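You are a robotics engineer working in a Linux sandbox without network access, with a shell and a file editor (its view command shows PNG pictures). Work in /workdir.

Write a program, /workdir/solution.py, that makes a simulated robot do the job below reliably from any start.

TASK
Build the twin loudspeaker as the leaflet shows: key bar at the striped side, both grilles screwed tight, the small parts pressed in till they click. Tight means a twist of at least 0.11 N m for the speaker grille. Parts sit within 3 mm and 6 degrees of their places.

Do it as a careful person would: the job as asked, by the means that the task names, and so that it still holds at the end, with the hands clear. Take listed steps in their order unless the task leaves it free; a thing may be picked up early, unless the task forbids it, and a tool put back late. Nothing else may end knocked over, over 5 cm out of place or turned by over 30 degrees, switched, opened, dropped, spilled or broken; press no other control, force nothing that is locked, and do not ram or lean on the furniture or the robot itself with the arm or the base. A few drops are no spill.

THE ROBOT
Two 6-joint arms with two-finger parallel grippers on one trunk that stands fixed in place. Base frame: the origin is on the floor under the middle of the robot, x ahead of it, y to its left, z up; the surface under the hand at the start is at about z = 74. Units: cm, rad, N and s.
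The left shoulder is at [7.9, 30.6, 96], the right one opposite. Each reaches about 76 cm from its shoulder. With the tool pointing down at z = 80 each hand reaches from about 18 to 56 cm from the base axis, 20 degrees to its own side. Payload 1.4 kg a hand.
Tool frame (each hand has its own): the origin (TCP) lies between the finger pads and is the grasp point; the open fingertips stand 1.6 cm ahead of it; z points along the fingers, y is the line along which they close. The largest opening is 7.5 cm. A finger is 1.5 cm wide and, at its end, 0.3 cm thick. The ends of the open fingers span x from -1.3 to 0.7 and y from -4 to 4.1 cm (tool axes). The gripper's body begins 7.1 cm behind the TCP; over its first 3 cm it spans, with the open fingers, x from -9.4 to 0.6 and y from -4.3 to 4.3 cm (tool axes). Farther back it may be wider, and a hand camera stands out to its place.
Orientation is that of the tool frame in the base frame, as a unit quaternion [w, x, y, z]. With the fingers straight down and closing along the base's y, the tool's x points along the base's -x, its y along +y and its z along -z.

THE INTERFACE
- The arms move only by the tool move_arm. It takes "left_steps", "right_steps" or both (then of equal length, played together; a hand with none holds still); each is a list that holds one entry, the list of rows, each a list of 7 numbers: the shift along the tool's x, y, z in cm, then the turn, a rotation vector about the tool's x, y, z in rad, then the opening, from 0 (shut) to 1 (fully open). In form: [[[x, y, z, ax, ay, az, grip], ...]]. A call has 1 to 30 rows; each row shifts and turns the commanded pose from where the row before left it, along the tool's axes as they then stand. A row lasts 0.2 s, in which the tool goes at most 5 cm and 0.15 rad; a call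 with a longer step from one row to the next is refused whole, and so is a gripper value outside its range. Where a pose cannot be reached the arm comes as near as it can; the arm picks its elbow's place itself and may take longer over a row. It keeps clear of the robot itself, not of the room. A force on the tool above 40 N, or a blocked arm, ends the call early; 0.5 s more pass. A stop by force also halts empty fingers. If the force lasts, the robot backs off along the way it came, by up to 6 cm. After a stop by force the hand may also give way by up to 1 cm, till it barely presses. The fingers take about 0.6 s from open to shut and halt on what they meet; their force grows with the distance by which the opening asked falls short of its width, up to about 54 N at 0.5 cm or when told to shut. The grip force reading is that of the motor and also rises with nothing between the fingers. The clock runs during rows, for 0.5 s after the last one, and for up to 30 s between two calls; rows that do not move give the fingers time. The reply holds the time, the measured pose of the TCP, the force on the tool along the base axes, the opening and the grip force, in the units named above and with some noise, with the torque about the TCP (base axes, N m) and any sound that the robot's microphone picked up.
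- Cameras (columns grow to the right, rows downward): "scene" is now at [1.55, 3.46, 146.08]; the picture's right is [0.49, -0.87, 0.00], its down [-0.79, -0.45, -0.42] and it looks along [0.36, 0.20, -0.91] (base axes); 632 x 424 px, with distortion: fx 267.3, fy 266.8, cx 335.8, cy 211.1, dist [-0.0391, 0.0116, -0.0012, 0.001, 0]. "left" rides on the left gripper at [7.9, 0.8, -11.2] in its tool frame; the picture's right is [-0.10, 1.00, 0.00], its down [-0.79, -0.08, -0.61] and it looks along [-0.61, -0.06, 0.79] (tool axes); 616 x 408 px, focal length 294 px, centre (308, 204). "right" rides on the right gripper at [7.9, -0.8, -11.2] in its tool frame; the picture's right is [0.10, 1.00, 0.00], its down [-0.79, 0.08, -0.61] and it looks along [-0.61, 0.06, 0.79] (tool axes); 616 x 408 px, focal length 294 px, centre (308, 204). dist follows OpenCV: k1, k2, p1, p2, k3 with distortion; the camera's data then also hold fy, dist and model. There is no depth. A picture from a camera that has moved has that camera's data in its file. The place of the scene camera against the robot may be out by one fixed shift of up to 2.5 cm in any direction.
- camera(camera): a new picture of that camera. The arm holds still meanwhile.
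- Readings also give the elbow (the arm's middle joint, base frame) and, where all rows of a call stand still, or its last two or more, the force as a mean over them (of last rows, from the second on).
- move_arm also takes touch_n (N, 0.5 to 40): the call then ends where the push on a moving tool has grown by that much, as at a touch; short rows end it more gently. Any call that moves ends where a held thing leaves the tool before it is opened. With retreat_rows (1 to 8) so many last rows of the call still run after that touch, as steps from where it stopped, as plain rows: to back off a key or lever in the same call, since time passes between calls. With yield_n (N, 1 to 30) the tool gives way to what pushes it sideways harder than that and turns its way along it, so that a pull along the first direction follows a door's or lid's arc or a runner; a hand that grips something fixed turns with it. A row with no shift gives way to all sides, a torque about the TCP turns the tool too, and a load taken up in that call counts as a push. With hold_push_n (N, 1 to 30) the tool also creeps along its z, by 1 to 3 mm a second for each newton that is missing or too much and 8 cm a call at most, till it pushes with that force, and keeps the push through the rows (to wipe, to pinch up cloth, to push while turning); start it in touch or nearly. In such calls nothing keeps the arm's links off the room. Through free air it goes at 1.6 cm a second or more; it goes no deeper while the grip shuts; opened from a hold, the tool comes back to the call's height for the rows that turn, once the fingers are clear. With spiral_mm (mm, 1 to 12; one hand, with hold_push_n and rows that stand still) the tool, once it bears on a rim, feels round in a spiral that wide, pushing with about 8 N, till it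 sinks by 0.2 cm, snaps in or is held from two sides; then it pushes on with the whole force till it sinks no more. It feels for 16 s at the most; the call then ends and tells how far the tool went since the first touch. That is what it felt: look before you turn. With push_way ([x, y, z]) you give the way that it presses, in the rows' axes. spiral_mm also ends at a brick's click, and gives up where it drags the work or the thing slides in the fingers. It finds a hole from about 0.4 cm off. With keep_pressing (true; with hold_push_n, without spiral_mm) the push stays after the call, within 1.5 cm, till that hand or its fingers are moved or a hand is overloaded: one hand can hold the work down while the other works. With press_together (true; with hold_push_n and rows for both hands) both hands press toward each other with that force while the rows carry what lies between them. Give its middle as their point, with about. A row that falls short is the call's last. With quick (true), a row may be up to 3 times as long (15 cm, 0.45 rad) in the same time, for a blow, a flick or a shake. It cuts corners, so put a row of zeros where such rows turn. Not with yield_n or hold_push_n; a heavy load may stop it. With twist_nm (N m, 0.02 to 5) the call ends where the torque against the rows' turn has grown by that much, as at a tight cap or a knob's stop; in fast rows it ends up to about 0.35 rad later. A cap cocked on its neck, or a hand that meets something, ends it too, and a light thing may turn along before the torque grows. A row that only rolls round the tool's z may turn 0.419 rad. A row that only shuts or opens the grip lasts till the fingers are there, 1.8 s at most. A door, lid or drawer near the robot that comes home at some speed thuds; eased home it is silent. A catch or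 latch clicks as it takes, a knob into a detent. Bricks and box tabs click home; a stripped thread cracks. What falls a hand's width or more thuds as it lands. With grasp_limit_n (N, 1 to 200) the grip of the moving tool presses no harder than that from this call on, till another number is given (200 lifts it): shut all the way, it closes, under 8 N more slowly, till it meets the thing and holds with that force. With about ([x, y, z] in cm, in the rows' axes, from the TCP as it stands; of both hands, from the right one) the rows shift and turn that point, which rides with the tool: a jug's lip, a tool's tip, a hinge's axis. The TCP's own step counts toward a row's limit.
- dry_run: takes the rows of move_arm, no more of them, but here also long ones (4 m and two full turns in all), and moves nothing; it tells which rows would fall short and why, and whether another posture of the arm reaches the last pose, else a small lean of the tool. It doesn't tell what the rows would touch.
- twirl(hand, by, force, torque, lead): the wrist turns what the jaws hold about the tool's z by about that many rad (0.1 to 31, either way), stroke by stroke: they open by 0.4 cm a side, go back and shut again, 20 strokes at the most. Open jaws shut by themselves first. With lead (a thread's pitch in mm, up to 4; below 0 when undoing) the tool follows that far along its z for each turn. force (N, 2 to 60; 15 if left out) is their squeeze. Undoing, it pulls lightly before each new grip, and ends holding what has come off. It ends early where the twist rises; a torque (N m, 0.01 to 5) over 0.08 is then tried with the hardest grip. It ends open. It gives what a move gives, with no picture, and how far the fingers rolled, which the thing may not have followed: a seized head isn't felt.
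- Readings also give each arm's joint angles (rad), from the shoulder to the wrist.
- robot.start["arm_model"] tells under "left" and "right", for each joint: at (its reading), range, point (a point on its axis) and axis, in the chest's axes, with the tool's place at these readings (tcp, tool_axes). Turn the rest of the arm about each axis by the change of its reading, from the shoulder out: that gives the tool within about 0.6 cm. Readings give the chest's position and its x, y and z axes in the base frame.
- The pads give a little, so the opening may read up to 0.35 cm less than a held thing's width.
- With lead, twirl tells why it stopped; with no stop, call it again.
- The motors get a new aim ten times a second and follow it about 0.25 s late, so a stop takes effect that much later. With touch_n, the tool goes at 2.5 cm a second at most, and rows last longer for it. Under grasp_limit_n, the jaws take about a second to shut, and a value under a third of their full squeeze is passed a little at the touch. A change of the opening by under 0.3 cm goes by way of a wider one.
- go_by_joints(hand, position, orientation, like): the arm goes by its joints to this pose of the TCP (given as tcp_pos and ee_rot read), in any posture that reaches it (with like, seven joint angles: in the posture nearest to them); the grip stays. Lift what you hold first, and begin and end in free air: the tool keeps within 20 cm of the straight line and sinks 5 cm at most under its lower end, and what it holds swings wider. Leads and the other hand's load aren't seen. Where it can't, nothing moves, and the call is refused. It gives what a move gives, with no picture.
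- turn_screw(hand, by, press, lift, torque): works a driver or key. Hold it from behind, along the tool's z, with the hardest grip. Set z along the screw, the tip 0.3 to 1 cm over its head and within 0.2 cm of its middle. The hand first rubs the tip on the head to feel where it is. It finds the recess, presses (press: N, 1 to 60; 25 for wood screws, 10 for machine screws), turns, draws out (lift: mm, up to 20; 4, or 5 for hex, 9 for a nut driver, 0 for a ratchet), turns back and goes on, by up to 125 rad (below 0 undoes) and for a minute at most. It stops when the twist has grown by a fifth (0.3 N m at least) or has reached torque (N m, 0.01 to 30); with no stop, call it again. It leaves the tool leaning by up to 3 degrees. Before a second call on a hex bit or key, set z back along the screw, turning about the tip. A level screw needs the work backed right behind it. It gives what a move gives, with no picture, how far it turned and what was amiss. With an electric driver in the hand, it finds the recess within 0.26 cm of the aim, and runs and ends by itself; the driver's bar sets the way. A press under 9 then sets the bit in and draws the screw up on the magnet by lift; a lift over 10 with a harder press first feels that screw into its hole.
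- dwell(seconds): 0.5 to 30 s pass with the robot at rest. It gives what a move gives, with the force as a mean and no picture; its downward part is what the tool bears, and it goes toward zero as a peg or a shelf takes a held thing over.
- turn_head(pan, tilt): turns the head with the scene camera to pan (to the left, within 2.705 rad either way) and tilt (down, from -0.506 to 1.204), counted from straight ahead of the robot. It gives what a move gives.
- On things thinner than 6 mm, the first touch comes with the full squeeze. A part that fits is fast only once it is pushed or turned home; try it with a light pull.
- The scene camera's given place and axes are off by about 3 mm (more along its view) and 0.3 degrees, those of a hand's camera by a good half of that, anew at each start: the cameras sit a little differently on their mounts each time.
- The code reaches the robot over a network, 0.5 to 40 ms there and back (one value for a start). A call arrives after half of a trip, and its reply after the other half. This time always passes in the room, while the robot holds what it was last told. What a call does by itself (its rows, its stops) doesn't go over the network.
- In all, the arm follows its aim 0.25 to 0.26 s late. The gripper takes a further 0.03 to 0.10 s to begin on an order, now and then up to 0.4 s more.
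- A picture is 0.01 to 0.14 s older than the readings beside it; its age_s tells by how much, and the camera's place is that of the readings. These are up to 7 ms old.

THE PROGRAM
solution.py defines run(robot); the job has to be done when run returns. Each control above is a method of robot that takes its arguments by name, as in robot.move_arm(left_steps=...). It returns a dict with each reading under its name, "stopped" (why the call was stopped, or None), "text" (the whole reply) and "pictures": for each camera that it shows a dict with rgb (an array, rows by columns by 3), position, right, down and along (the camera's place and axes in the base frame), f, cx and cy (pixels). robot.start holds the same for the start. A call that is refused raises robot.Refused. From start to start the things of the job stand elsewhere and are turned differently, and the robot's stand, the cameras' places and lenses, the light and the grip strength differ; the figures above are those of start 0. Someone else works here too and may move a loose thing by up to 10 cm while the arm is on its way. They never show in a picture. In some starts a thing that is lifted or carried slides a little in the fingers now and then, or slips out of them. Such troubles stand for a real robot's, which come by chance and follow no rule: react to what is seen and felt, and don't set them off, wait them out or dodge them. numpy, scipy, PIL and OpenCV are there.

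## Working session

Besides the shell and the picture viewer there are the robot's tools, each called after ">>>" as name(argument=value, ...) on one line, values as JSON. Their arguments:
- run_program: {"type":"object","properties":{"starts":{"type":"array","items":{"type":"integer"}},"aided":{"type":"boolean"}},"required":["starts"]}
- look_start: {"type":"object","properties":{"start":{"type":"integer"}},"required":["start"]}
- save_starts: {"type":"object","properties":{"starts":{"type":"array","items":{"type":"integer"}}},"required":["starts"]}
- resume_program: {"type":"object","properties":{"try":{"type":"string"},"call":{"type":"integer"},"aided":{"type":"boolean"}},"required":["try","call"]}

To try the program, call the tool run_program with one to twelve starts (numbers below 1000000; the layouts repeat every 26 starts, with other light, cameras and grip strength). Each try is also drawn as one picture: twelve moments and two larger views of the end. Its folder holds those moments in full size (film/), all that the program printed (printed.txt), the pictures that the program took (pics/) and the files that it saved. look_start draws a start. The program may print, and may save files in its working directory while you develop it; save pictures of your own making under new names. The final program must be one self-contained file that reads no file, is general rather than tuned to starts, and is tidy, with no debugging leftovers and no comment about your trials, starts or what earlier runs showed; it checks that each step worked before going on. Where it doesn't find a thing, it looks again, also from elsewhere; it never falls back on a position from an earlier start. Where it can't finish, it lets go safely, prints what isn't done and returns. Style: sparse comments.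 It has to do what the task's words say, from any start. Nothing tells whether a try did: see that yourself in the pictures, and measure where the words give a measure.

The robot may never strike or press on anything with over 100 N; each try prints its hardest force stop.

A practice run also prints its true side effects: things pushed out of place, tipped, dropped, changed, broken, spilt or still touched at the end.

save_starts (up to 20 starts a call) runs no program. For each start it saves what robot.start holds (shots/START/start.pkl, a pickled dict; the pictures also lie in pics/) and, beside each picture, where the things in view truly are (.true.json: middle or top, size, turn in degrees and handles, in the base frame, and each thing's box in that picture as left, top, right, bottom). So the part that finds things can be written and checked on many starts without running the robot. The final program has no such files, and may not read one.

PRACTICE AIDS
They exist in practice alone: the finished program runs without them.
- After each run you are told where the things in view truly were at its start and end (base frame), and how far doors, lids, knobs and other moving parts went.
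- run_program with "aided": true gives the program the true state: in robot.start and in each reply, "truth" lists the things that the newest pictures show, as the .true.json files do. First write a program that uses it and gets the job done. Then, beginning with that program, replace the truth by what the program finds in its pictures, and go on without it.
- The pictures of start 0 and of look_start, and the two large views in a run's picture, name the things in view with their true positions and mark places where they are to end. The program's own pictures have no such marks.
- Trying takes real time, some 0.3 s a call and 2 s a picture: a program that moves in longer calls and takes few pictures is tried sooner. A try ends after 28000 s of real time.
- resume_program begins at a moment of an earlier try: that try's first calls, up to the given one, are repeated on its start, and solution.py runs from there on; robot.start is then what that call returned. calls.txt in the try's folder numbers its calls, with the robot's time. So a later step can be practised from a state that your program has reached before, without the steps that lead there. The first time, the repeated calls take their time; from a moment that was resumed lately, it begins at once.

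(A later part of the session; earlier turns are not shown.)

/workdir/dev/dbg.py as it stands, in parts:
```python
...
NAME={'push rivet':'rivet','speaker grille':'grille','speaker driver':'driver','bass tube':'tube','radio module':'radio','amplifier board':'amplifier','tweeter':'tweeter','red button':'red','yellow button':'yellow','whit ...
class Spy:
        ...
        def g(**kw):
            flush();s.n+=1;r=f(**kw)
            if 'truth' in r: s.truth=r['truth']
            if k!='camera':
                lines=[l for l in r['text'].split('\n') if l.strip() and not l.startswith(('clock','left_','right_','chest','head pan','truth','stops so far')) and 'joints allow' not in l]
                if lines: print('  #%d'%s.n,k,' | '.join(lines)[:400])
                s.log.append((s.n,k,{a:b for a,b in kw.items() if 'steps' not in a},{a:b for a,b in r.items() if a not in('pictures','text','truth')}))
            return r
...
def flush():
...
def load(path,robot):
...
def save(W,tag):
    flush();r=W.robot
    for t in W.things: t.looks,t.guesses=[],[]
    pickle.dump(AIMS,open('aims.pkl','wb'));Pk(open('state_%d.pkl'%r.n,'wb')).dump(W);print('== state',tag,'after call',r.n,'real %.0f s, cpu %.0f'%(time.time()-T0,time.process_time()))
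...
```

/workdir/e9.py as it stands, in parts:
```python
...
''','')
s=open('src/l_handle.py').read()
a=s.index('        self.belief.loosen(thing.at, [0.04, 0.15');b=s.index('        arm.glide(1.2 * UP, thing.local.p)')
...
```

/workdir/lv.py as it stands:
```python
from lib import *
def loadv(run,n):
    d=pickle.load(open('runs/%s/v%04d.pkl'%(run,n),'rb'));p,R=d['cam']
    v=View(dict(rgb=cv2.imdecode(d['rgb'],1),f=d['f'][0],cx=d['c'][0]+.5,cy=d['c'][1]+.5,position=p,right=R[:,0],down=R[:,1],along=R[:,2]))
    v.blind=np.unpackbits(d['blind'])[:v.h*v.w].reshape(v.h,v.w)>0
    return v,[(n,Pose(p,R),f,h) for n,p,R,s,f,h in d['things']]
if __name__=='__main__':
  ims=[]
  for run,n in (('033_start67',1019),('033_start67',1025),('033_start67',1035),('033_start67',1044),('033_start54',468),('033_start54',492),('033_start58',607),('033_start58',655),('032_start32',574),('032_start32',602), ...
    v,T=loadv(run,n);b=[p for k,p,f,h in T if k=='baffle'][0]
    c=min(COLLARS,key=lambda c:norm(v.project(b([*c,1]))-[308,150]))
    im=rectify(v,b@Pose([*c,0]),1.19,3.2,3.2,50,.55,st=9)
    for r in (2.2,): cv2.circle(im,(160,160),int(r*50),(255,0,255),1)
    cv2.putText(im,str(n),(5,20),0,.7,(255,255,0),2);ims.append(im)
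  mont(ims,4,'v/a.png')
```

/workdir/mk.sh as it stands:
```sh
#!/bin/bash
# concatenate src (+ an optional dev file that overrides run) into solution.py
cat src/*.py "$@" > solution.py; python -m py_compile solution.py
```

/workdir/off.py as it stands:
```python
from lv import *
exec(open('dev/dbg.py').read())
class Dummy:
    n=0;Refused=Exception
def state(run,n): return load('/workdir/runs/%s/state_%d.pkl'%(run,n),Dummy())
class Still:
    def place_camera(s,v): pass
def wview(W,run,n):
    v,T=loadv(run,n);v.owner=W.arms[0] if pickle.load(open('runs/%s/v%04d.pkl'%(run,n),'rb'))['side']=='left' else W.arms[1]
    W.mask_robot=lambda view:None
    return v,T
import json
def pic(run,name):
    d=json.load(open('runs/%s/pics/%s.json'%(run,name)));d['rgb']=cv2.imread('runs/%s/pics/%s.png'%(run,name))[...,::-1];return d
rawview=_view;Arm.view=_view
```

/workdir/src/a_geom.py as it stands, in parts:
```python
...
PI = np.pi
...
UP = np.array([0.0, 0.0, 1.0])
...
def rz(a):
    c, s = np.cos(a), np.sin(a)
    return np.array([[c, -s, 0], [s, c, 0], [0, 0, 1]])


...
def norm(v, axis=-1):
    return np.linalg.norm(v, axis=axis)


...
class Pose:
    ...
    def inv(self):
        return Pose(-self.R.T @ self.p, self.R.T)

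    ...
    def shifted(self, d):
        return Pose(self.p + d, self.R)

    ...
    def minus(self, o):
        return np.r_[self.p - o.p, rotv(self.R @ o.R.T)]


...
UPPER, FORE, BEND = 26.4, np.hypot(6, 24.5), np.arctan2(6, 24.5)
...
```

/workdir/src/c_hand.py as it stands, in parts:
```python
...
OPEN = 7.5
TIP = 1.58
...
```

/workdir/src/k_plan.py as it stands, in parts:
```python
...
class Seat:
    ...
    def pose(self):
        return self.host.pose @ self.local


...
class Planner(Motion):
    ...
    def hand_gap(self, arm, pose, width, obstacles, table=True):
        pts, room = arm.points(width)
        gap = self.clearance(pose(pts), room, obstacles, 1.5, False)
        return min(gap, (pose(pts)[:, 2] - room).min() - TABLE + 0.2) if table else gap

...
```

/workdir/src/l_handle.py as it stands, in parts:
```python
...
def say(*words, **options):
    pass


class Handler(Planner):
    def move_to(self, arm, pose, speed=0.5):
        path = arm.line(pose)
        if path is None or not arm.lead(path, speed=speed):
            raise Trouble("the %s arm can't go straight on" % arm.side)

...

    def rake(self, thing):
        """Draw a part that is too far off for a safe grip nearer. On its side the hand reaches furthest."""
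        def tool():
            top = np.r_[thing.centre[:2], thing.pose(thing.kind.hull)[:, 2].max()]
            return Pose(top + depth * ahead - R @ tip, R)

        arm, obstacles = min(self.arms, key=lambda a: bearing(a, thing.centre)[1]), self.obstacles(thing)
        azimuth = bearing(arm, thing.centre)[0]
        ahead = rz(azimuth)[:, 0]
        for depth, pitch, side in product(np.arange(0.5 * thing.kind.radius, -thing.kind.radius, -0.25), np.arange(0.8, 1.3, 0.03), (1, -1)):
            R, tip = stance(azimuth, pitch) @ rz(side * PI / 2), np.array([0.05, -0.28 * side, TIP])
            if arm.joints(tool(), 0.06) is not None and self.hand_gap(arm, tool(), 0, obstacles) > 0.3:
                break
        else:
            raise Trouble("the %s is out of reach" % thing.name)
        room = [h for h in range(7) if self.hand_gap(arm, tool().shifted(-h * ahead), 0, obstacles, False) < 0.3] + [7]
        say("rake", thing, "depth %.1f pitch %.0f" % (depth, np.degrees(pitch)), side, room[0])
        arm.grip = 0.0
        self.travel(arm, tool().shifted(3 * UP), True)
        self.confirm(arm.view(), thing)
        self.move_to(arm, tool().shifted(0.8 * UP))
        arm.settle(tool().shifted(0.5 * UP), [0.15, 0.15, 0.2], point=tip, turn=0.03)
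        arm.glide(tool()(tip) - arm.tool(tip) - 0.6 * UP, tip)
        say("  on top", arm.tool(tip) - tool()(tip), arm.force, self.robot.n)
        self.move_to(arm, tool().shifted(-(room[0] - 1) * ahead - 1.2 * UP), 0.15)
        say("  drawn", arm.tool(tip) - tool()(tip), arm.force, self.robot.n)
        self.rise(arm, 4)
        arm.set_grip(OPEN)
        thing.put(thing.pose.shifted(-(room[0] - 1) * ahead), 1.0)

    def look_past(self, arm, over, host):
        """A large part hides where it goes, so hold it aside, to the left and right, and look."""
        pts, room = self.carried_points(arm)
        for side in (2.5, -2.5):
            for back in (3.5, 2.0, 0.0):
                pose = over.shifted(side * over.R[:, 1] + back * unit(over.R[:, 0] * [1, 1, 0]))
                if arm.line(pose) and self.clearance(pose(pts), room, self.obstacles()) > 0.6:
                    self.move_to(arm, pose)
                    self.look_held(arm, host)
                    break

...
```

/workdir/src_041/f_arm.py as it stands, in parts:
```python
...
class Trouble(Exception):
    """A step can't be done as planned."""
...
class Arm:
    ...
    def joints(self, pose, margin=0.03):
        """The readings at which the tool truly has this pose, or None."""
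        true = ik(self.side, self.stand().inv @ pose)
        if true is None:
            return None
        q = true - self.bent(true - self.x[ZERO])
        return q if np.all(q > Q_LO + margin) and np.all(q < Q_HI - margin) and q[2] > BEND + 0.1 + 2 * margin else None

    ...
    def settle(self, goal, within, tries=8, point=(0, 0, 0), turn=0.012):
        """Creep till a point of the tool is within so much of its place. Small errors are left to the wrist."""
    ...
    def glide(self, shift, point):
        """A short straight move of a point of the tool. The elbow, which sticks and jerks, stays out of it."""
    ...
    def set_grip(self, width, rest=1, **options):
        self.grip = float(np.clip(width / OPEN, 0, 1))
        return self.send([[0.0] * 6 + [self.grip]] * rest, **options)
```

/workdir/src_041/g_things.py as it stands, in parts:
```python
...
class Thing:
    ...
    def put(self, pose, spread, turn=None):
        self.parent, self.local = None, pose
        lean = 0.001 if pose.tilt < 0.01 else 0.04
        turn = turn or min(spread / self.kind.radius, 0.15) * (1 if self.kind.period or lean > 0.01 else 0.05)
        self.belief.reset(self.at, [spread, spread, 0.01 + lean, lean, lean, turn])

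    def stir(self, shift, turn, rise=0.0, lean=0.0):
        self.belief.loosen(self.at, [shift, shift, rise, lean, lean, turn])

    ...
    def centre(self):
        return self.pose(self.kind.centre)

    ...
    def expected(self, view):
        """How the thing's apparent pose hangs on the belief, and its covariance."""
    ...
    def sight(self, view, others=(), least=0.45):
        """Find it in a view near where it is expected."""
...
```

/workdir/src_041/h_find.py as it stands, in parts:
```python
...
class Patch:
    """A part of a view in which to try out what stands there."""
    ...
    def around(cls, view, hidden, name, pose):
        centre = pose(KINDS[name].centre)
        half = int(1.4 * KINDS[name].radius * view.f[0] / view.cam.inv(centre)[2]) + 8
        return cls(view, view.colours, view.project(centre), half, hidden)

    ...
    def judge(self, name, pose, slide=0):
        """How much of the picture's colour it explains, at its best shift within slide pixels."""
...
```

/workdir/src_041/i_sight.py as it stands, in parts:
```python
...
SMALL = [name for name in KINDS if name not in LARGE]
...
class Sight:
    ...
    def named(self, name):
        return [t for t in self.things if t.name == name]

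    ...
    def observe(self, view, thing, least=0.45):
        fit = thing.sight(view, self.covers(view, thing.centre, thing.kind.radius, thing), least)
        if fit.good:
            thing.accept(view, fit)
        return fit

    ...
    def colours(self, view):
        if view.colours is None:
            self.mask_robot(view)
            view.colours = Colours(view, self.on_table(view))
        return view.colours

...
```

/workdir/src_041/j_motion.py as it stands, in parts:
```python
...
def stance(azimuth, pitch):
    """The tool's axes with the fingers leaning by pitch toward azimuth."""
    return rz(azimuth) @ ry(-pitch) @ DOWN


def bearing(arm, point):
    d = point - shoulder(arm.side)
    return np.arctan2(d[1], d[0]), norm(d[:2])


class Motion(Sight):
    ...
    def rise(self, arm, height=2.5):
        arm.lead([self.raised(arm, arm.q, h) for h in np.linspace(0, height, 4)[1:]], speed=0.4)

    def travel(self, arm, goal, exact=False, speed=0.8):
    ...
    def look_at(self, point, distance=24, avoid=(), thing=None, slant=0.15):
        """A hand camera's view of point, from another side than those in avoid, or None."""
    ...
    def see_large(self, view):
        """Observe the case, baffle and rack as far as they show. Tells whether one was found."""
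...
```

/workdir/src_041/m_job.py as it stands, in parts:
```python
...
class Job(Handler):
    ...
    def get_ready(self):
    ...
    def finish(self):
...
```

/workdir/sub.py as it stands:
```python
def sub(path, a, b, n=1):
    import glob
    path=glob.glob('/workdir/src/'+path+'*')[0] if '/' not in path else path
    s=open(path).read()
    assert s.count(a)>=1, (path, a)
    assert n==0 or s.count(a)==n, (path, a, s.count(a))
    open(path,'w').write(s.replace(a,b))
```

```bash
cd /workdir && cat src/i_sight.py; grep -n "def plain" -A8 src/h_find.py
```

```text
# ---------------------------------------------------------------- looking

LARGE = ("case", "rack", "baffle", "leaflet")
SMALL = [name for name in KINDS if name not in LARGE]
TRUNK = Shape().box(0, 0, 16.8, 43.5, 60, 85.9).drum(6, 30, 6, 85, 100).drum(6, -30, 6, 85, 100)


def blobs(mask, least):
    n, labels, stats, _ = cv2.connectedComponentsWithStats(mask.astype(np.uint8))
    return [labels == i for i in 1 + np.argsort(-stats[1:, 4]) if stats[i, 4] >= least]


def hull_of(mask):
    return cv2.convexHull(cv2.findNonZero(mask.astype(np.uint8)))[:, 0]


class Sight:
    """Keeps the list of things up to date from pictures."""

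    def __init__(self, robot):
        self.robot, self.belief = robot, Belief()
        self.arms = [Arm(robot, side, self.belief) for side in SIDES]
        self.head = Head(robot, self.belief)
        self.things, self.table = self.belief.things, None

    def named(self, name):
        return [t for t in self.things if t.name == name]

    def add(self, name, pose, spread):
        return Thing(self.belief, name, pose, spread)

    def forget(self, thing):
        self.things.remove(thing)
        self.belief.release(thing.at)

    def inland(self, P):
        """How far points lie inside the table's edge."""
        way = unit(np.roll(self.table, -1, 0) - self.table)
        off = np.asarray(P)[..., None, :2] - self.table
        return (way[:, 0] * off[..., 1] - way[:, 1] * off[..., 0]).min(-1)

    def covers(self, view, centre, radius, but=None, among=None):
        """The things that may hide what stands at centre."""
        ray, out = centre - view.cam.p, [(TRUNK, Pose(), 0.3)] * int(view.cam.p[0] < 17)
        for t in self.things if among is None else among:
            pose = t.pose
            d = pose(t.kind.centre) - view.cam.p
            along = np.clip(d @ ray / (ray @ ray), 0, 1)
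            if t is not but and norm(d - along * ray) < t.kind.radius + radius:
                near = but is not None and (t is but.parent or t.parent is but or t.parent is but.parent is not None)
                out.append((t.shape, pose, (-0.012 if t.kind.size > 10 else 0.03) if near else 0.12))
        return out

    def observe(self, view, thing, least=0.45):
        fit = thing.sight(view, self.covers(view, thing.centre, thing.kind.radius, thing), least)
        if fit.good:
            thing.accept(view, fit)
        return fit

    def mask_robot(self, view):
        mask = np.zeros((view.h, view.w), np.uint8)
        if view.owner is self.head:
            fill(mask, view.project(np.array([(x, y, 85.9) for x in (2, 16.9) for y in (-43.6, 43.6)])))
        for arm in self.arms:
            if arm is not view.owner:
                joints, _, tool = chain(arm.side, arm.q + arm.bent(arm.q))
                bones = [joints[0], joints[2], joints[3], joints[4], tool([-3, 0, -7]), tool([5, 0, -10]), tool.p]
                for a, b in zip(bones, bones[1:]):
                    Q = view.cam.inv(np.array([p + 6 * d for p in (a, b) for d in np.r_[np.eye(3), -np.eye(3)]]))
                    if Q[:, 2].min() > 3:
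                        fill(mask, view.lens(Q))
        view.blind = view.blind | (mask > 0)

    def on_table(self, view, margin=0.0):
        uv = np.dstack(np.meshgrid(np.arange(0, view.w, 4) + 1.5, np.arange(0, view.h, 4) + 1.5))
        P = view.at_height(uv, TABLE)
        inside = self.inland(P) if self.table is not None else 1 - np.abs((P[..., :2] - [47, 0]) / [17, 35]).max(-1)
        inside[TRUNK.hides(P.reshape(-1, 3), view.cam.p, 0.2).reshape(inside.shape)] = -1
        return (cv2.resize(inside.astype(np.float32), None, fx=4, fy=4)[:view.h, :view.w] > margin) & ~view.blind

    def colours(self, view):
        if view.colours is None:
            self.mask_robot(view)
            view.colours = Colours(view, self.on_table(view))
        return view.colours

    def find_table(self, view):
        bare = cv2.morphologyEx((self.colours(view).fore < 0.3).astype(np.uint8), cv2.MORPH_OPEN, np.ones((5, 5)))
        top = blobs(bare, 5000)
        if not top:
            raise Trouble("the table isn't in sight")
        P = view.at_height(hull_of(top[0]), TABLE)[:, :2].astype(np.float32)
        self.table = cv2.convexHull(cv2.boxPoints(cv2.minAreaRect(P)))[:, 0].astype(float)

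    def find_leaflet(self, view):
        colours = self.colours(view)
        paper = blobs(cv2.morphologyEx((colours.fits("white") * (colours.D[..., 0] > 0.2) * ~view.blind > 0.2).astype(np.uint8),
                                       cv2.MORPH_CLOSE, np.ones((3, 3))), 1500)
        for blob in paper:
            P = view.at_height(hull_of(blob), TABLE)[:, :2]
            foot = P[np.argsort(P[:, 0])][0]
            legs = [(b - a) * np.sign(b[1] - a[1]) for a, b in zip(P, np.roll(P, 1, 0)) if max(a[0], b[0]) < foot[0] + 20]
            if self.inland(foot) > 0 and legs:
                way = unit(max(legs, key=lambda d: d[1]))
                base = flat(0, 0, np.arctan2(-way[0], way[1]))
                Q = P @ base.R[:2, :2]
                front = Q[Q[:, 0] < Q[:, 0].min() + 2]
                pose = base @ Pose([Q[:, 0].min(), (front[:, 1].min() + front[:, 1].max()) / 2, 0])
                return self.note_down(view, "leaflet", pose, 0.7)

    def note_down(self, view, name, pose, spread):
        """A new thing, tied to the camera that saw it."""
        thing = self.add(name, pose, 3.0)
        if pose.tilt < 0.01:
            thing.local = flat(*pose.p[:2], pose.yaw, pose.p[2] if pose.p[2] > TABLE + 0.35 else TABLE)
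        across = np.linalg.svd([pose.p - view.cam.p])[2][1:]
        self.belief.know(across @ thing.expected(view)[0][:3], across @ (pose.p - thing.local.p), [spread, spread])
        view.owner.place_camera(view)
        return thing

    def find_large(self, view):
        colours, area = self.colours(view), self.on_table(view)
        for name, paint in (("case", "teal"), ("rack", "navy"), ("baffle", "slate")):
            hidden = view.blind | self.taken(view, [t for t in self.things if t.name in LARGE and t.name != "leaflet"], 0)
            mask = (colours.fits(paint) > 0.3) & area & ~hidden & ~self.taken(view, self.named("leaflet") * (name != "case"), 0)
            found = [identify(view, colours, blob, hidden, [name], topple=False) for blob in blobs(mask, 400)[:2]]
            best = max(filter(None, found), key=lambda g: g.value, default=None)
            if best and best.share > 0.3 and not self.named(name):
                self.note_down(view, name, best.pose, 0.25).stir(0, 0.02)

    def taken(self, view, things, margin):
        mask = np.zeros((view.h, view.w), bool)
        for t in things:
            mask |= silhouette(view, t.kind, t.pose)
        return grown(mask, margin) if margin else mask

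    def find_small(self, view, known, within, topple=True):
        """Guesses for whatever shows on the table besides the known things."""
        colours = self.colours(view)
        hidden = ~self.on_table(view, 1.9) | self.taken(view, known, 2)
        odd = (colours.fore > 0.5) & ~hidden
        todo, out = blobs(odd, 3), []
        while todo:
            blob = todo.pop(0)
            v, u = np.nonzero(blob)
            spot = view.at_height([u.mean(), v.mean()], TABLE + 1)
            scale = view.f[0] / view.cam.inv(spot)[2]
            if norm(spot - view.cam.p) > within:
                continue
            if topple and len(u) < scale ** 2:
                blob = odd & ~hidden & grown(blob, int(1.3 * scale))
                todo = [b for b in todo if not (b & blob).any()]
            if not (0.12 if topple else 0.3) < blob.sum() / scale ** 2 < 120:
                continue
            guess = identify(view, colours, blob, hidden, SMALL, self.covers(view, spot, 3, among=known), topple)
            if guess and guess.plain(0.15) and guess.seen > 0.25:
                out.append(guess)
                hidden = hidden | grown(silhouette(view, KINDS[guess.name], guess.pose), 2)
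                todo += [b for b in blobs(blob & ~hidden, 3) if b.sum() < blob.sum()]
        return out
94:    def plain(self, share):
95-        """Whether its colours show, or, as a pale or shiny part may melt into the table, its edges."""
96-        return self.share > share or self.match > 0.6 and self.share > (-0.25 if self.name in PALE else 0.1)
97-
98-
99-class Patch:
100-    """A part of a view in which to try out what stands there."""
101-
102-    def __init__(self, view, colours, middle, half, hidden):
```

```bash
cd /workdir && ls runs/042_start22/state* && cat > fa.py <<'E'
from off import *
for run,st,n,name in (('042_start18',154,178,'pad'),('042_start22',None,196,'pad'),('042_start22',None,108,'rivet')):
    st=st or min(int(f.split('_')[-1][:-4]) for f in __import__('glob').glob('runs/%s/state_*'%run))
    for loose in (0,.3,.6):
        W=state(run,st);v,T=wview(W,run,n)
        A=[r for r in pickle.load(open('runs/%s/aims.pkl'%run,'rb')) if r[0]<=n and r[1]==v.owner.side][-1]
        v.owner.q=A[4];cam=v.cam;v.owner.place_camera(v)
        t=max(W.named(name),key=lambda t:t.centre[0]);P=max([p for k,p,f,h in T if k==name],key=lambda p:p.p[0])
        t.local=v.cam@cam.inv@P
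        t.stir(loose,loose/4)
        G,S=t.expected(v)
        fit=t.sight(v,(),.42)
        W.colours(v);g=Patch.around(v,v.blind,t.name,fit.pose).judge(t.name,fit.pose)
        print(run,n,loose,np.sqrt(np.diag(S)),fit,'%.0f'%fit.surprise,fit.pose.minus(t.pose),'share %.2f'%g.share)
E
python fa.py
```

```text
runs/042_start22/state_206.pkl
runs/042_start22/state_87.pkl
042_start18 178 0 [0.17 0.11 0.14 0.   0.   0.01] match 0.41 of 84 7 [ 0.04  0.2   0.27  0.   -0.01  0.  ] share 0.61
042_start18 178 0.3 [0.35 0.32 0.14 0.   0.   0.08] match 0.44 of 86 7 [ 0.29  0.52  0.26 -0.   -0.01 -0.03] share 0.62
042_start18 178 0.6 [0.62 0.61 0.14 0.   0.   0.15] match 0.44 of 86 5 [ 0.33  0.5   0.26 -0.   -0.01 -0.04] share 0.63
042_start22 196 0 [0.19 0.09 0.13 0.   0.   0.01] match 0.40 of 89 4 [ 0.17 -0.12 -0.12 -0.    0.    0.  ] share 0.02
042_start22 196 0.3 [0.35 0.31 0.13 0.   0.   0.08] match 0.41 of 89 1 [ 0.17 -0.12 -0.13 -0.    0.    0.01] share 0.02
042_start22 196 0.6 [0.63 0.61 0.13 0.   0.   0.15] match 0.43 of 89 3 [ 0.46  0.05 -0.21 -0.    0.    0.07] share 0.04
042_start22 108 0 [0.53 0.29 0.27 0.01 0.01 0.01] match 0.76 of 65 1 [ 0.62  0.32 -0.27  0.    0.   -0.  ] share -0.05
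042_start22 108 0.3 [0.61 0.42 0.27 0.01 0.01 0.08] match 0.76 of 66 1 [ 0.63  0.33 -0.27 -0.    0.    0.  ] share -0.05
042_start22 108 0.6 [0.8  0.67 0.27 0.01 0.01 0.15] match 0.76 of 66 1 [ 0.64  0.33 -0.27 -0.    0.    0.  ] share -0.05
```

```bash
cd /workdir && cat > e11.py <<'E'
from sub import sub
import re
s=open('src/l_handle.py').read()
a=s.index('    def rake(self');b=s.index('    def look_past(')
s=s[:a]+'''    def raking(self, thing, arm):
        """The pose that lays the side of the shut fingers on a part, and their point that touches it."""
        obstacles, azimuth = self.obstacles(thing), bearing(arm, thing.centre)[0]
        top = np.r_[thing.centre[:2], thing.pose(thing.kind.hull)[:, 2].max()]
        for depth, pitch, side in product(np.arange(0.8, -thing.kind.radius, -0.25), np.arange(0.95, 1.3, 0.03), (1, -1)):
            R, tip = stance(azimuth, pitch) @ rz(side * PI / 2), np.array([0.05, -0.28 * side, TIP])
            tool = Pose(top + depth * rz(azimuth)[:, 0] - R @ tip, R)
            if arm.joints(tool, 0.05) is not None and self.hand_gap(arm, tool.shifted(-0.5 * UP), 0, obstacles) > 0.3:
                say("rake", thing, "depth %.1f pitch %.0f" % (depth, np.degrees(pitch)), side)
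                return tool, tip
        raise Trouble("the %s is out of reach" % thing.name)

    def rake(self, thing):
        """Draw a part that is too far off for a safe grip nearer. On its side the hand reaches furthest."""
        arm, eyes = min(self.arms, key=lambda a: bearing(a, thing.centre)[1]), []
        for _ in range(2):
            view = self.look_at(thing.centre, 19, eyes, thing)
            if view:
                eyes.append(view.cam.p)
                self.see_large(view)
                say(self.observe(view, thing, 0.35), thing)
        arm.grip = 0.0
        self.travel(arm, self.raking(thing, arm)[0].shifted(3 * UP), True)
        say(self.observe(arm.view(), thing, 0.35), thing)
        tool, tip = self.raking(thing, arm)
        back, obstacles = -rz(bearing(arm, thing.centre)[0])[:, 0], self.obstacles(thing)
        way = next((h for h in range(1, 6) if self.hand_gap(arm, tool.shifted((h + 1) * back), 0, obstacles, False) < 0.3), 6)
        self.move_to(arm, tool.shifted(0.8 * UP))
        arm.settle(tool.shifted(0.5 * UP), [0.2, 0.2, 0.2], point=tip, turn=0.04)
        arm.glide(tool(tip) - arm.tool(tip) - 0.3 * UP, tip)
        say("  on top", arm.tool(tip) - tool(tip), arm.force, self.robot.n, arm.view() and "")
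        self.move_to(arm, tool.shifted(0.5 * way * back - 1.0 * UP), 0.15)
        say("  half", arm.tool(tip) - tool(tip), arm.force, self.robot.n, arm.view() and "")
        self.move_to(arm, tool.shifted(way * back - 1.0 * UP), 0.15)
        say("  drawn", way, arm.tool(tip) - tool(tip), arm.force, self.robot.n, arm.view() and "")
        self.rise(arm, 4)
        arm.set_grip(OPEN)
        thing.put(thing.pose.shifted(way * back), 1.0)

'''+s[b:]
open('src/l_handle.py','w').write(s)
sub('f_','q[2] > BEND + 0.1 + 2 * margin','q[2] > BEND + 0.23 + 2 * margin')
E
python e11.py && cat > dev/t5.py <<'E'
def run(robot):
    robot=Spy(robot);W=Job(robot)
    try:
        W.search=lambda *a,**k:None
        W.get_ready();print(W.things);save(W,'inspected');done=[]
        for t in sorted(W.things,key=lambda t:-min(bearing(a,t.centre)[1] for a in W.arms)):
            far=min(bearing(a,t.centre)[1] for a in W.arms)
            if t.name in SMALL and far>57 and len(done)<4 and t.name not in done:
                print('FAR',t,far,robot.n)
                try:
                    done.append(t.name);c=t.centre;W.rake(t);W.look_at(t.centre,30)
                    T=[u for u in robot.truth if NAME.get(u['name'])==t.name and norm(np.array(u['centre'])-c)<12]
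                    print('TRUTH from',c,[(u['name'][:8],u['centre'],u['yaw'],u.get('tilt',0)) for u in T])
                except (Lost,Trouble): traceback.print_exc(-2)
        W.finish();save(W,'end')
    except Exception: traceback.print_exc();save(W,'failed')
    flush()
E
./mk.sh dev/dbg.py dev/t5.py && python - <<'E'
from off import *
for run,st in (('042_start18',154),('042_start22',87),('042_start12',68)):
    W=state(run,st)
    for t in W.things:
        arm=min(W.arms,key=lambda a:bearing(a,t.centre)[1])
        if t.name in SMALL and bearing(arm,t.centre)[1]>57:
            print('%.1f'%bearing(arm,t.centre)[1],end=' ')
            try: W.raking(t,arm)
            except Trouble as e: print(e)
E
```

```text
71.3 63.2 the tube is out of reach
63.3 57.5 the yellow is out of reach
57.4 68.9 64.5 70.4 64.4 the yellow is out of reach
59.7 the white is out of reach
64.4 the radio is out of reach
60.0 59.1 71.6 
```

>>> run_program(starts=[9,12,18,22], aided=true)

```text
start 9: the program crashed; ended at 162 s after 68 calls; force stops 0; side effects: none; picture: runs/043_start9/film.png
truly, at the start (base frame, cm): speaker case middle [57.0, 14.8, 76.5], turned 0.0 degrees; battery pack middle [68.4, 47.3, 74.9], turned -63.0 degrees; amplifier board middle [47.3, 51.7, 74.7], turned 67.0 degrees; damping pad middle [65.3, 57.4, 75.0], turned -124.0 degrees; damping pad middle [29.9, 55.0, 75.0], turned 13.0 degrees; baffle plate middle [42.3, 33.2, 74.7], turned 33.0 degrees; speaker driver middle [35.2, 3.6, 75.5], turned -30.0 degrees; speaker driver middle [77.1, -8.5, 75.5], turned -32.0 degrees; radio module middle [46.5, -11.0, 74.9], turned -66.0 degrees; push rivet middle [41.2, -3.6, 75.0], turned -141.0 degrees; push rivet middle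 [26.1, -1.0, 75.0], turned 35.0 degrees; push rivet middle [27.8, -26.9, 75.0], turned -50.0 degrees; push rivet middle [42.7, 6.8, 75.0], turned -14.0 degrees; speaker grille middle [36.1, -17.1, 74.6], turned 172.0 degrees; speaker grille middle [39.4, -35.5, 74.6], turned -167.0 degrees; tweeter middle [65.6, -1.2, 75.1], turned 82.0 degrees
truly, at the end (base frame, cm): speaker case middle [57.0, 14.8, 76.5], turned 0.0 degrees; battery pack middle [68.4, 47.3, 74.9], turned -63.0 degrees; amplifier board middle [47.3, 51.7, 74.7], turned 67.0 degrees; damping pad middle [65.3, 57.4, 75.0], turned -124.0 degrees; damping pad middle [29.9, 55.0, 75.0], turned 13.0 degrees; baffle plate middle [42.3, 33.2, 74.7], turned 33.0 degrees; speaker driver middle [35.2, 3.6, 75.5], turned -30.0 degrees; speaker driver middle [77.1, -8.5, 75.5], turned -32.0 degrees; radio module middle [46.5, -11.0, 74.9], turned -66.0 degrees; push rivet middle [41.2, -3.6, 75.0], turned -141.0 degrees; push rivet middle [26.1, -1.0, 75.0], turned 35.0 degrees; push rivet middle [27.8, -26.9, 75.0], turned -50.0 degrees; push rivet middle [42.7, 6.8, 75.0], turned -14.0 degrees; speaker grille middle [36.1, -17.1, 74.6], turned 172.0 degrees; speaker grille middle [39.4, -35.5, 74.6], turned -167.0 degrees; tweeter middle [65.6, -1.2, 75.1], turned 82.0 degrees
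adio', 0)]
[leaflet at 82.4, 19.1, case at 57.2, 14.4, rack at 51.5, -8.7, baffle at 42.8, 32.4, battery at 68.9, 47.0, pad at 65.8, 57.3, pad at 30.2, 54.7, amplifier at 47.8, 51.5, red at 63.8, 28.8, driver at 35.3, 3.3, rivet at 26.2, -1.2, rivet at 41.2, -4.0, rivet at 42.7, 6.4, white at 63.0, -6.1, driver at 77.1, -9.0, tweeter at 65.8, -1.6, grille at 36.2, -17.5, grille at 39.3, -35.9, yellow at 35.8, -23.9, knob at 39.6, -29.0, rivet at 27.9, -27.0, tube at 55.6, -25.1, radio at 46.4, -11.4]
Traceback (most recent call last):
  File "solution.py", line 3133, in run
    W.get_ready();print(W.things);save(W,'inspected');done=[]
                                  ~~~~^^^^^^^^^^^^^^^
  File "solution.py", line 3127, in save
    pickle.dump(AIMS,open('aims.pkl','wb'));Pk(open('state_%d.pkl'%r.n,'wb')).dump(W);print('== state',tag,'after call',r.n,'real %.0f s, cpu %.0f'%(time.time()-T0,time.process_time()))
                                            ~~~~~~~~~~~~~~~~~~~~~~~~~~~~~~~~~~~~~~^^^
AttributeError: Can't get local object 'run.<locals>.<lambda>'
Traceback (most recent call last):
  File "solution.py", line 3133, in run
    W.get_ready();print(W.things);save(W,'inspected');done=[]
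                                  ~~~~^^^^^^^^^^^^^^^
  File "solution.py", line 3127, in save
    pickle.dump(AIMS,open('aims.pkl','wb'));Pk(open('state_%d.pkl'%r.n,'wb')).dump(W);print('== state',tag,'after call',r.n,'real %.0f s, cpu %.0f'%(time.time()-T0,time.process_time()))
                                            ~~~~~~~~~~~~~~~~~~~~~~~~~~~~~~~~~~~~~~^^^
AttributeError: Can't get local object 'run.<locals>.<lambda>'

During handling of the above exception, another exception occurred:

Traceback (most recent call last):
  File "solution.py", line 3144, in run
    except Exception: traceback.print_exc();save(W,'failed')
                                            ~~~~^^^^^^^^^^^^
  File "solution.py", line 3127, in save
    pickle.dump(AIMS,open('aims.pkl','wb'));Pk(open('state_%d.pkl'%r.n,'wb')).dump(W);print('== state',tag,'after call',r.n,'real %.0f s, cpu %.0f'%(time.time()-T0,time.process_time()))
                                            ~~~~~~~~~~~~~~~~~~~~~~~~~~~~~~~~~~~~~~^^^
AttributeError: Can't get local object 'run.<locals>.<lambda>'

start 12: the program crashed; ended at 179 s after 67 calls; force stops 0; side effects: none; picture: runs/043_start12/film.png
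truly, at the start (base frame, cm): speaker case middle [54.7, 5.9, 76.5], turned 107.0 degrees; battery pack middle [35.7, 7.5, 74.9], turned 141.0 degrees; amplifier board middle [54.1, 38.2, 74.7], turned -38.0 degrees; damping pad middle [41.5, 16.5, 75.0], turned 121.0 degrees; damping pad middle [51.6, 23.0, 75.0], turned 77.0 degrees; baffle plate middle [35.7, 41.3, 74.7], turned 70.0 degrees; speaker driver middle [36.4, -20.1, 75.5], turned 43.0 degrees; speaker driver middle [29.7, -5.0, 75.5], turned 50.0 degrees; radio module middle [77.7, -34.1, 74.7], turned 137.0 degrees; push rivet middle [45.6, -21.5, 75.0], turned 25.0 degrees; push rivet middle [35.4, -40.6, 75.0], turned -140.0 degrees; push rivet middle [65.0, -18.7, 75.0], turned -135.0 degrees; push rivet middle [62.0, -11.0, 75.0], turned 153.0 degrees; speaker grille middle [43.5, -29.3, 74.6], turned 131.0 degrees; speaker grille middle [56.5, -47.0, 74.6], turned 143.0 degrees; tweeter middle [27.9, -33.1, 75.1], turned 142.0 degrees
truly, at the end (base frame, cm): speaker case middle [54.7, 5.9, 76.5], turned 107.0 degrees; battery pack middle [35.7, 7.5, 74.9], turned 141.0 degrees; amplifier board middle [54.1, 38.2, 74.7], turned -38.0 degrees; damping pad middle [41.5, 16.5, 75.0], turned 121.0 degrees; damping pad middle [51.6, 23.0, 75.0], turned 77.0 degrees; baffle plate middle [35.7, 41.3, 74.7], turned 70.0 degrees; speaker driver middle [36.4, -20.1, 75.5], turned 43.0 degrees; speaker driver middle [29.7, -5.0, 75.5], turned 50.0 degrees; radio module middle [77.7, -34.1, 74.7], turned 137.0 degrees; push rivet middle [45.6, -21.5, 75.0], turned 25.0 degrees; push rivet middle [35.4, -40.6, 75.0], turned -140.0 degrees; push rivet middle [65.0, -18.7, 75.0], turned -135.0 degrees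; push rivet middle [62.0, -11.0, 75.0], turned 153.0 degrees; speaker grille middle [43.5, -29.3, 74.6], turned 131.0 degrees; speaker grille middle [56.5, -47.0, 74.6], turned 143.0 degrees; tweeter middle [27.9, -33.1, 75.1], turned 142.0 degrees
7)]
[leaflet at 81.3, -1.9, case at 54.8, 5.8, rack at 54.0, -20.2, baffle at 36.4, 41.1, pad at 51.8, 22.9, amplifier at 54.7, 37.8, battery at 35.8, 7.4, driver at 29.7, -5.0, pad at 41.7, 16.5, white at 38.5, -1.8, rivet at 64.8, -19.0, rivet at 62.0, -11.3, yellow at 48.7, -38.0, knob at 56.2, -33.7, grille at 43.4, -29.5, tube at 43.6, -41.9, grille at 56.3, -47.3, rivet at 35.2, -40.8, rivet at 45.5, -21.7, red at 41.7, -37.3, radio at 77.3, -34.2, tweeter at 27.9, -33.2, driver at 36.3, -20.1]
Traceback (most recent call last):
  File "solution.py", line 3133, in run
    W.get_ready();print(W.things);save(W,'inspected');done=[]
                                  ~~~~^^^^^^^^^^^^^^^
  File "solution.py", line 3127, in save
    pickle.dump(AIMS,open('aims.pkl','wb'));Pk(open('state_%d.pkl'%r.n,'wb')).dump(W);print('== state',tag,'after call',r.n,'real %.0f s, cpu %.0f'%(time.time()-T0,time.process_time()))
                                            ~~~~~~~~~~~~~~~~~~~~~~~~~~~~~~~~~~~~~~^^^
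AttributeError: Can't get local object 'run.<locals>.<lambda>'
Traceback (most recent call last):
  File "solution.py", line 3133, in run
    W.get_ready();print(W.things);save(W,'inspected');done=[]
                                  ~~~~^^^^^^^^^^^^^^^
  File "solution.py", line 3127, in save
    pickle.dump(AIMS,open('aims.pkl','wb'));Pk(open('state_%d.pkl'%r.n,'wb')).dump(W);print('== state',tag,'after call',r.n,'real %.0f s, cpu %.0f'%(time.time()-T0,time.process_time()))
                                            ~~~~~~~~~~~~~~~~~~~~~~~~~~~~~~~~~~~~~~^^^
AttributeError: Can't get local object 'run.<locals>.<lambda>'

During handling of the above exception, another exception occurred:

Traceback (most recent call last):
  File "solution.py", line 3144, in run
    except Exception: traceback.print_exc();save(W,'failed')
                                            ~~~~^^^^^^^^^^^^
  File "solution.py", line 3127, in save
    pickle.dump(AIMS,open('aims.pkl','wb'));Pk(open('state_%d.pkl'%r.n,'wb')).dump(W);print('== state',tag,'after call',r.n,'real %.0f s, cpu %.0f'%(time.time()-T0,time.process_time()))
                                            ~~~~~~~~~~~~~~~~~~~~~~~~~~~~~~~~~~~~~~^^^
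AttributeError: Can't get local object 'run.<locals>.<lambda>'

start 18: the program crashed; ended at 234 s after 93 calls; force stops 0; side effects: none; picture: runs/043_start18/film.png
truly, at the start (base frame, cm): speaker case middle [54.7, 17.1, 76.5], turned -93.0 degrees; amplifier board middle [63.1, 34.2, 74.7], turned 104.0 degrees; damping pad middle [77.5, 40.6, 75.0], turned 54.0 degrees; damping pad middle [56.5, 37.7, 75.0], turned 86.0 degrees; baffle plate middle [36.3, 37.9, 74.7], turned -82.0 degrees; speaker driver middle [64.1, -36.0, 75.5], turned -154.0 degrees; speaker driver middle [42.7, -8.0, 75.5], turned -103.0 degrees; radio module middle [40.6, -29.6, 74.7], turned 116.0 degrees; push rivet middle [62.4, -18.0, 75.0], turned 144.0 degrees; push rivet middle [42.6, 21.3, 75.0], turned -64.0 degrees; push rivet middle [34.0, 19.5, 75.0], turned 11.0 degrees; push rivet middle [38.8, -0.9, 75.0], turned -70.0 degrees; speaker grille middle [44.7, -17.6, 74.6], turned 92.0 degrees; speaker grille middle [48.7, -34.4, 74.6], turned 180.0 degrees; tweeter middle [65.0, -4.9, 75.1], turned 170.0 degrees; bass tube middle [65.4, 5.5, 75.7], turned -57.0 degrees
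truly, at the end (base frame, cm): speaker case middle [54.7, 17.1, 76.5], turned -93.0 degrees; battery pack middle [46.7, 59.6, 74.9], turned 10.0 degrees; amplifier board middle [63.1, 34.2, 74.7], turned 104.0 degrees; damping pad middle [77.5, 40.6, 75.0], turned 54.0 degrees; damping pad middle [56.5, 37.7, 75.0], turned 86.0 degrees; baffle plate middle [36.3, 37.9, 74.7], turned -82.0 degrees; speaker driver middle [64.1, -36.0, 75.5], turned -154.0 degrees; speaker driver middle [42.7, -8.0, 75.5], turned -103.0 degrees; radio module middle [40.6, -29.6, 74.7], turned 116.0 degrees; push rivet middle [62.4, -18.0, 75.0], turned 144.0 degrees; push rivet middle [42.6, 21.3, 75.0], turned -64.0 degrees; push rivet middle [34.0, 19.5, 75.0], turned 11.0 degrees; push rivet middle [38.8, -0.9, 75.0], turned -70.0 degrees; speaker grille middle [44.7, -17.6, 74.6], turned 92.0 degrees; tweeter middle [65.0, -4.9, 75.1], turned 170.0 degrees; bass tube middle [65.4, 5.5, 75.7], turned -57.0 degrees
1] 0 1 m0.63 margin 3 of 11 ['0.63/-0.09'] [('white', 90)]
[leaflet at 81.1, 13.1, case at 53.6, 17.3, rack at 52.9, -9.8, baffle at 34.6, 38.1, battery at 45.3, 60.1, pad at 76.5, 40.9, pad at 55.4, 38.0, red at 32.7, 12.5, rivet at 32.8, 19.8, rivet at 41.5, 21.6, rivet at 61.2, -17.9, tube at 64.3, 5.6, driver at 41.6, -7.9, white at 44.9, 0.2, rivet at 37.6, -0.7, yellow at 61.0, -13.9, driver at 63.0, -35.6, grille at 43.5, -17.5, grille at 47.6, -34.3, radio at 39.5, -29.5, knob at 54.6, -25.8]
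Traceback (most recent call last):
  File "solution.py", line 3133, in run
    W.get_ready();print(W.things);save(W,'inspected');done=[]
                                  ~~~~^^^^^^^^^^^^^^^
  File "solution.py", line 3127, in save
    pickle.dump(AIMS,open('aims.pkl','wb'));Pk(open('state_%d.pkl'%r.n,'wb')).dump(W);print('== state',tag,'after call',r.n,'real %.0f s, cpu %.0f'%(time.time()-T0,time.process_time()))
                                            ~~~~~~~~~~~~~~~~~~~~~~~~~~~~~~~~~~~~~~^^^
AttributeError: Can't get local object 'run.<locals>.<lambda>'
Traceback (most recent call last):
  File "solution.py", line 3133, in run
    W.get_ready();print(W.things);save(W,'inspected');done=[]
                                  ~~~~^^^^^^^^^^^^^^^
  File "solution.py", line 3127, in save
    pickle.dump(AIMS,open('aims.pkl','wb'));Pk(open('state_%d.pkl'%r.n,'wb')).dump(W);print('== state',tag,'after call',r.n,'real %.0f s, cpu %.0f'%(time.time()-T0,time.process_time()))
                                            ~~~~~~~~~~~~~~~~~~~~~~~~~~~~~~~~~~~~~~^^^
AttributeError: Can't get local object 'run.<locals>.<lambda>'

During handling of the above exception, another exception occurred:

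Traceback (most recent call last):
  File "solution.py", line 3144, in run
    except Exception: traceback.print_exc();save(W,'failed')
                                            ~~~~^^^^^^^^^^^^
  File "solution.py", line 3127, in save
    pickle.dump(AIMS,open('aims.pkl','wb'));Pk(open('state_%d.pkl'%r.n,'wb')).dump(W);print('== state',tag,'after call',r.n,'real %.0f s, cpu %.0f'%(time.time()-T0,time.process_time()))
                                            ~~~~~~~~~~~~~~~~~~~~~~~~~~~~~~~~~~~~~~^^^
AttributeError: Can't get local object 'run.<locals>.<lambda>'

start 22: the program crashed; ended at 150 s after 65 calls; force stops 0; side effects: none; picture: runs/043_start22/film.png
truly, at the start (base frame, cm): speaker case middle [54.0, 10.0, 76.5], turned -104.0 degrees; battery pack middle [54.8, 54.0, 74.9], turned -13.0 degrees; amplifier board middle [70.3, 21.9, 74.7], turned 107.0 degrees; damping pad middle [74.7, 38.0, 75.0], turned 129.0 degrees; damping pad middle [37.3, 35.7, 75.0], turned 52.0 degrees; baffle plate middle [47.0, 35.5, 74.7], turned -89.0 degrees; speaker driver middle [41.9, -12.0, 75.5], turned -91.0 degrees; speaker driver middle [35.8, 12.8, 75.5], turned 134.0 degrees; radio module middle [67.8, -8.3, 74.7], turned 166.0 degrees; push rivet middle [71.7, -1.9, 75.0], turned -148.0 degrees; push rivet middle [49.7, -29.7, 75.0], turned 58.0 degrees; push rivet middle [43.7, -31.1, 75.0], turned -43.0 degrees; push rivet middle [48.0, -24.6, 75.0], turned -85.0 degrees; speaker grille middle [37.5, -28.5, 74.6], turned -166.0 degrees; speaker grille middle [43.0, -41.1, 74.6], turned -162.0 degrees; tweeter middle [40.8, -5.1, 75.1], turned 130.0 degrees
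truly, at the end (base frame, cm): speaker case middle [54.0, 10.0, 76.5], turned -104.0 degrees; battery pack middle [54.8, 54.0, 74.9], turned -13.0 degrees; amplifier board middle [70.3, 21.9, 74.7], turned 107.0 degrees; damping pad middle [74.7, 38.0, 75.0], turned 129.0 degrees; damping pad middle [37.3, 35.7, 75.0], turned 52.0 degrees; baffle plate middle [47.0, 35.5, 74.7], turned -89.0 degrees; speaker driver middle [41.9, -12.0, 75.5], turned -91.0 degrees; speaker driver middle [35.8, 12.8, 75.5], turned 134.0 degrees; radio module middle [67.8, -8.3, 74.7], turned 166.0 degrees; push rivet middle [71.7, -1.9, 75.0], turned -148.0 degrees; push rivet middle [49.7, -29.7, 75.0], turned 58.0 degrees; push rivet middle [48.0, -24.6, 75.0], turned -85.0 degrees; speaker grille middle [37.5, -28.5, 74.6], turned -166.0 degrees; speaker grille middle [43.0, -41.1, 74.6], turned -162.0 degrees; tweeter middle [40.8, -5.1, 75.1], turned 130.0 degrees; bass tube middle [47.7, -10.8, 75.7], turned -9.0 degrees
', 62)]
[leaflet at 87.9, 3.3, case at 53.3, 9.5, rack at 58.0, -15.7, baffle at 46.1, 35.1, battery at 54.8, 53.5, pad at 74.4, 37.3, pad at 36.9, 35.4, amplifier at 69.8, 21.4, rivet at 70.8, -2.6, driver at 35.2, 12.4, yellow at 66.4, 8.1, driver at 40.9, -12.4, tube at 46.9, -11.3, tweeter at 40.0, -5.5, rivet at 46.9, -25.2, grille at 36.3, -29.0, grille at 41.6, -41.8, knob at 55.8, -32.9, rivet at 42.6, -31.6, rivet at 48.4, -30.3, radio at 66.7, -9.4, white at 65.5, -25.3, red at 32.1, -19.9]
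Traceback (most recent call last):
  File "solution.py", line 3133, in run
    W.get_ready();print(W.things);save(W,'inspected');done=[]
                                  ~~~~^^^^^^^^^^^^^^^
  File "solution.py", line 3127, in save
    pickle.dump(AIMS,open('aims.pkl','wb'));Pk(open('state_%d.pkl'%r.n,'wb')).dump(W);print('== state',tag,'after call',r.n,'real %.0f s, cpu %.0f'%(time.time()-T0,time.process_time()))
                                            ~~~~~~~~~~~~~~~~~~~~~~~~~~~~~~~~~~~~~~^^^
AttributeError: Can't get local object 'run.<locals>.<lambda>'
Traceback (most recent call last):
  File "solution.py", line 3133, in run
    W.get_ready();print(W.things);save(W,'inspected');done=[]
                                  ~~~~^^^^^^^^^^^^^^^
  File "solution.py", line 3127, in save
    pickle.dump(AIMS,open('aims.pkl','wb'));Pk(open('state_%d.pkl'%r.n,'wb')).dump(W);print('== state',tag,'after call',r.n,'real %.0f s, cpu %.0f'%(time.time()-T0,time.process_time()))
                                            ~~~~~~~~~~~~~~~~~~~~~~~~~~~~~~~~~~~~~~^^^
AttributeError: Can't get local object 'run.<locals>.<lambda>'

During handling of the above exception, another exception occurred:

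Traceback (most recent call last):
  File "solution.py", line 3144, in run
    except Exception: traceback.print_exc();save(W,'failed')
                                            ~~~~^^^^^^^^^^^^
  File "solution.py", line 3127, in save
    pickle.dump(AIMS,open('aims.pkl','wb'));Pk(open('state_%d.pkl'%r.n,'wb')).dump(W);print('== state',tag,'after call',r.n,'real %.0f s, cpu %.0f'%(time.time()-T0,time.process_time()))
                                            ~~~~~~~~~~~~~~~~~~~~~~~~~~~~~~~~~~~~~~^^^
AttributeError: Can't get local object 'run.<locals>.<lambda>'
```

```bash
cd /workdir && sed -i 's/W.search=lambda \*a,\*\*k:None/Job.search=lambda *a,**k:None/' dev/t5.py && ./mk.sh dev/dbg.py dev/t5.py && grep -n "Job.search" solution.py; grep -n -i "rivet" runs/042_start18/printed.txt | cut -c1-150 | head -30
```

```text
3132:        Job.search=lambda *a,**k:None
12:  rethink rivet [32.75 19.69] 0 1 m0.46 margin 1 of 23 ['0.46/0.72'] [('white', 0)]
13:  rethink rivet [41.4  21.56] 0 1 m0.61 margin 9 of 24 ['0.61/0.65'] [('rivet', 93)]
15:  rethink rivet [33.   19.82] 0 2 m0.62 margin 25 of 56 ['0.46/0.72', '0.72/0.16'] [('white', 0)]
17:  rethink rivet [41.65 21.08] 0 2 m0.28 margin 6 of 6 ['0.62/0.65', '0.06/-0.21'] [('rivet', 90)]
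19:  rethink rivet [37.71 -0.76] 0 1 m0.55 margin 12 of 32 ['0.55/0.49'] [('rivet', 71)]
21:  rethink rivet [37.32 13.48] 78 1 m0.63 margin 4 of 19 ['0.63/0.25'] [('rivet', 0)]
22:  rethink white [37.45 12.22] 90 2 m0.41 margin 6 of 6 ['0.52/0.29', '0.34/-0.16'] [('rivet', 90)]
23:  rethink rivet [37.68 13.09] 95 3 m0.54 margin 14 of 42 ['0.53/0.06', '0.61/0.25', '0.48/0.19'] [('rivet', 75)]
24:  rethink rivet [37.73 -0.72] 0 2 m0.60 margin 23 of 48 ['0.55/0.49', '0.67/-0.01'] [('rivet', 71)]
28:  rethink rivet [ 61.27 -17.69] 0 1 m0.68 margin 21 of 27 ['0.68/0.06'] [('rivet', 73)]
64:  rethink rivet [37.1 13.9] 74 1 m0.57 margin 11 of 21 ['0.57/0.34'] [('rivet', 0)]
66:  rethink rivet [37.06 13.57] 75 2 m0.44 margin 7 of 22 ['0.56/0.34', '0.32/0.03'] [('white', 67)]
67:  rethink amplifier [62.   34.77] 0 2 m0.38 margin 108 of 130 ['0.48/0.43', '0.37/0.49'] [('rivet', 180)]
68:  rethink rivet [37.11 13.26] 92 3 m0.54 margin 29 of 49 ['0.57/0.27', '0.40/0.07', '0.64/0.34'] [('white', 66)]
71:[leaflet at 81.1, 13.2, case at 53.6, 17.4, rack at 53.0, -9.8, baffle at 34.6, 38.1, battery at 45.5, 60.0, pad at 76.4, 41.0, pad at 55.4, 38.1, 
```

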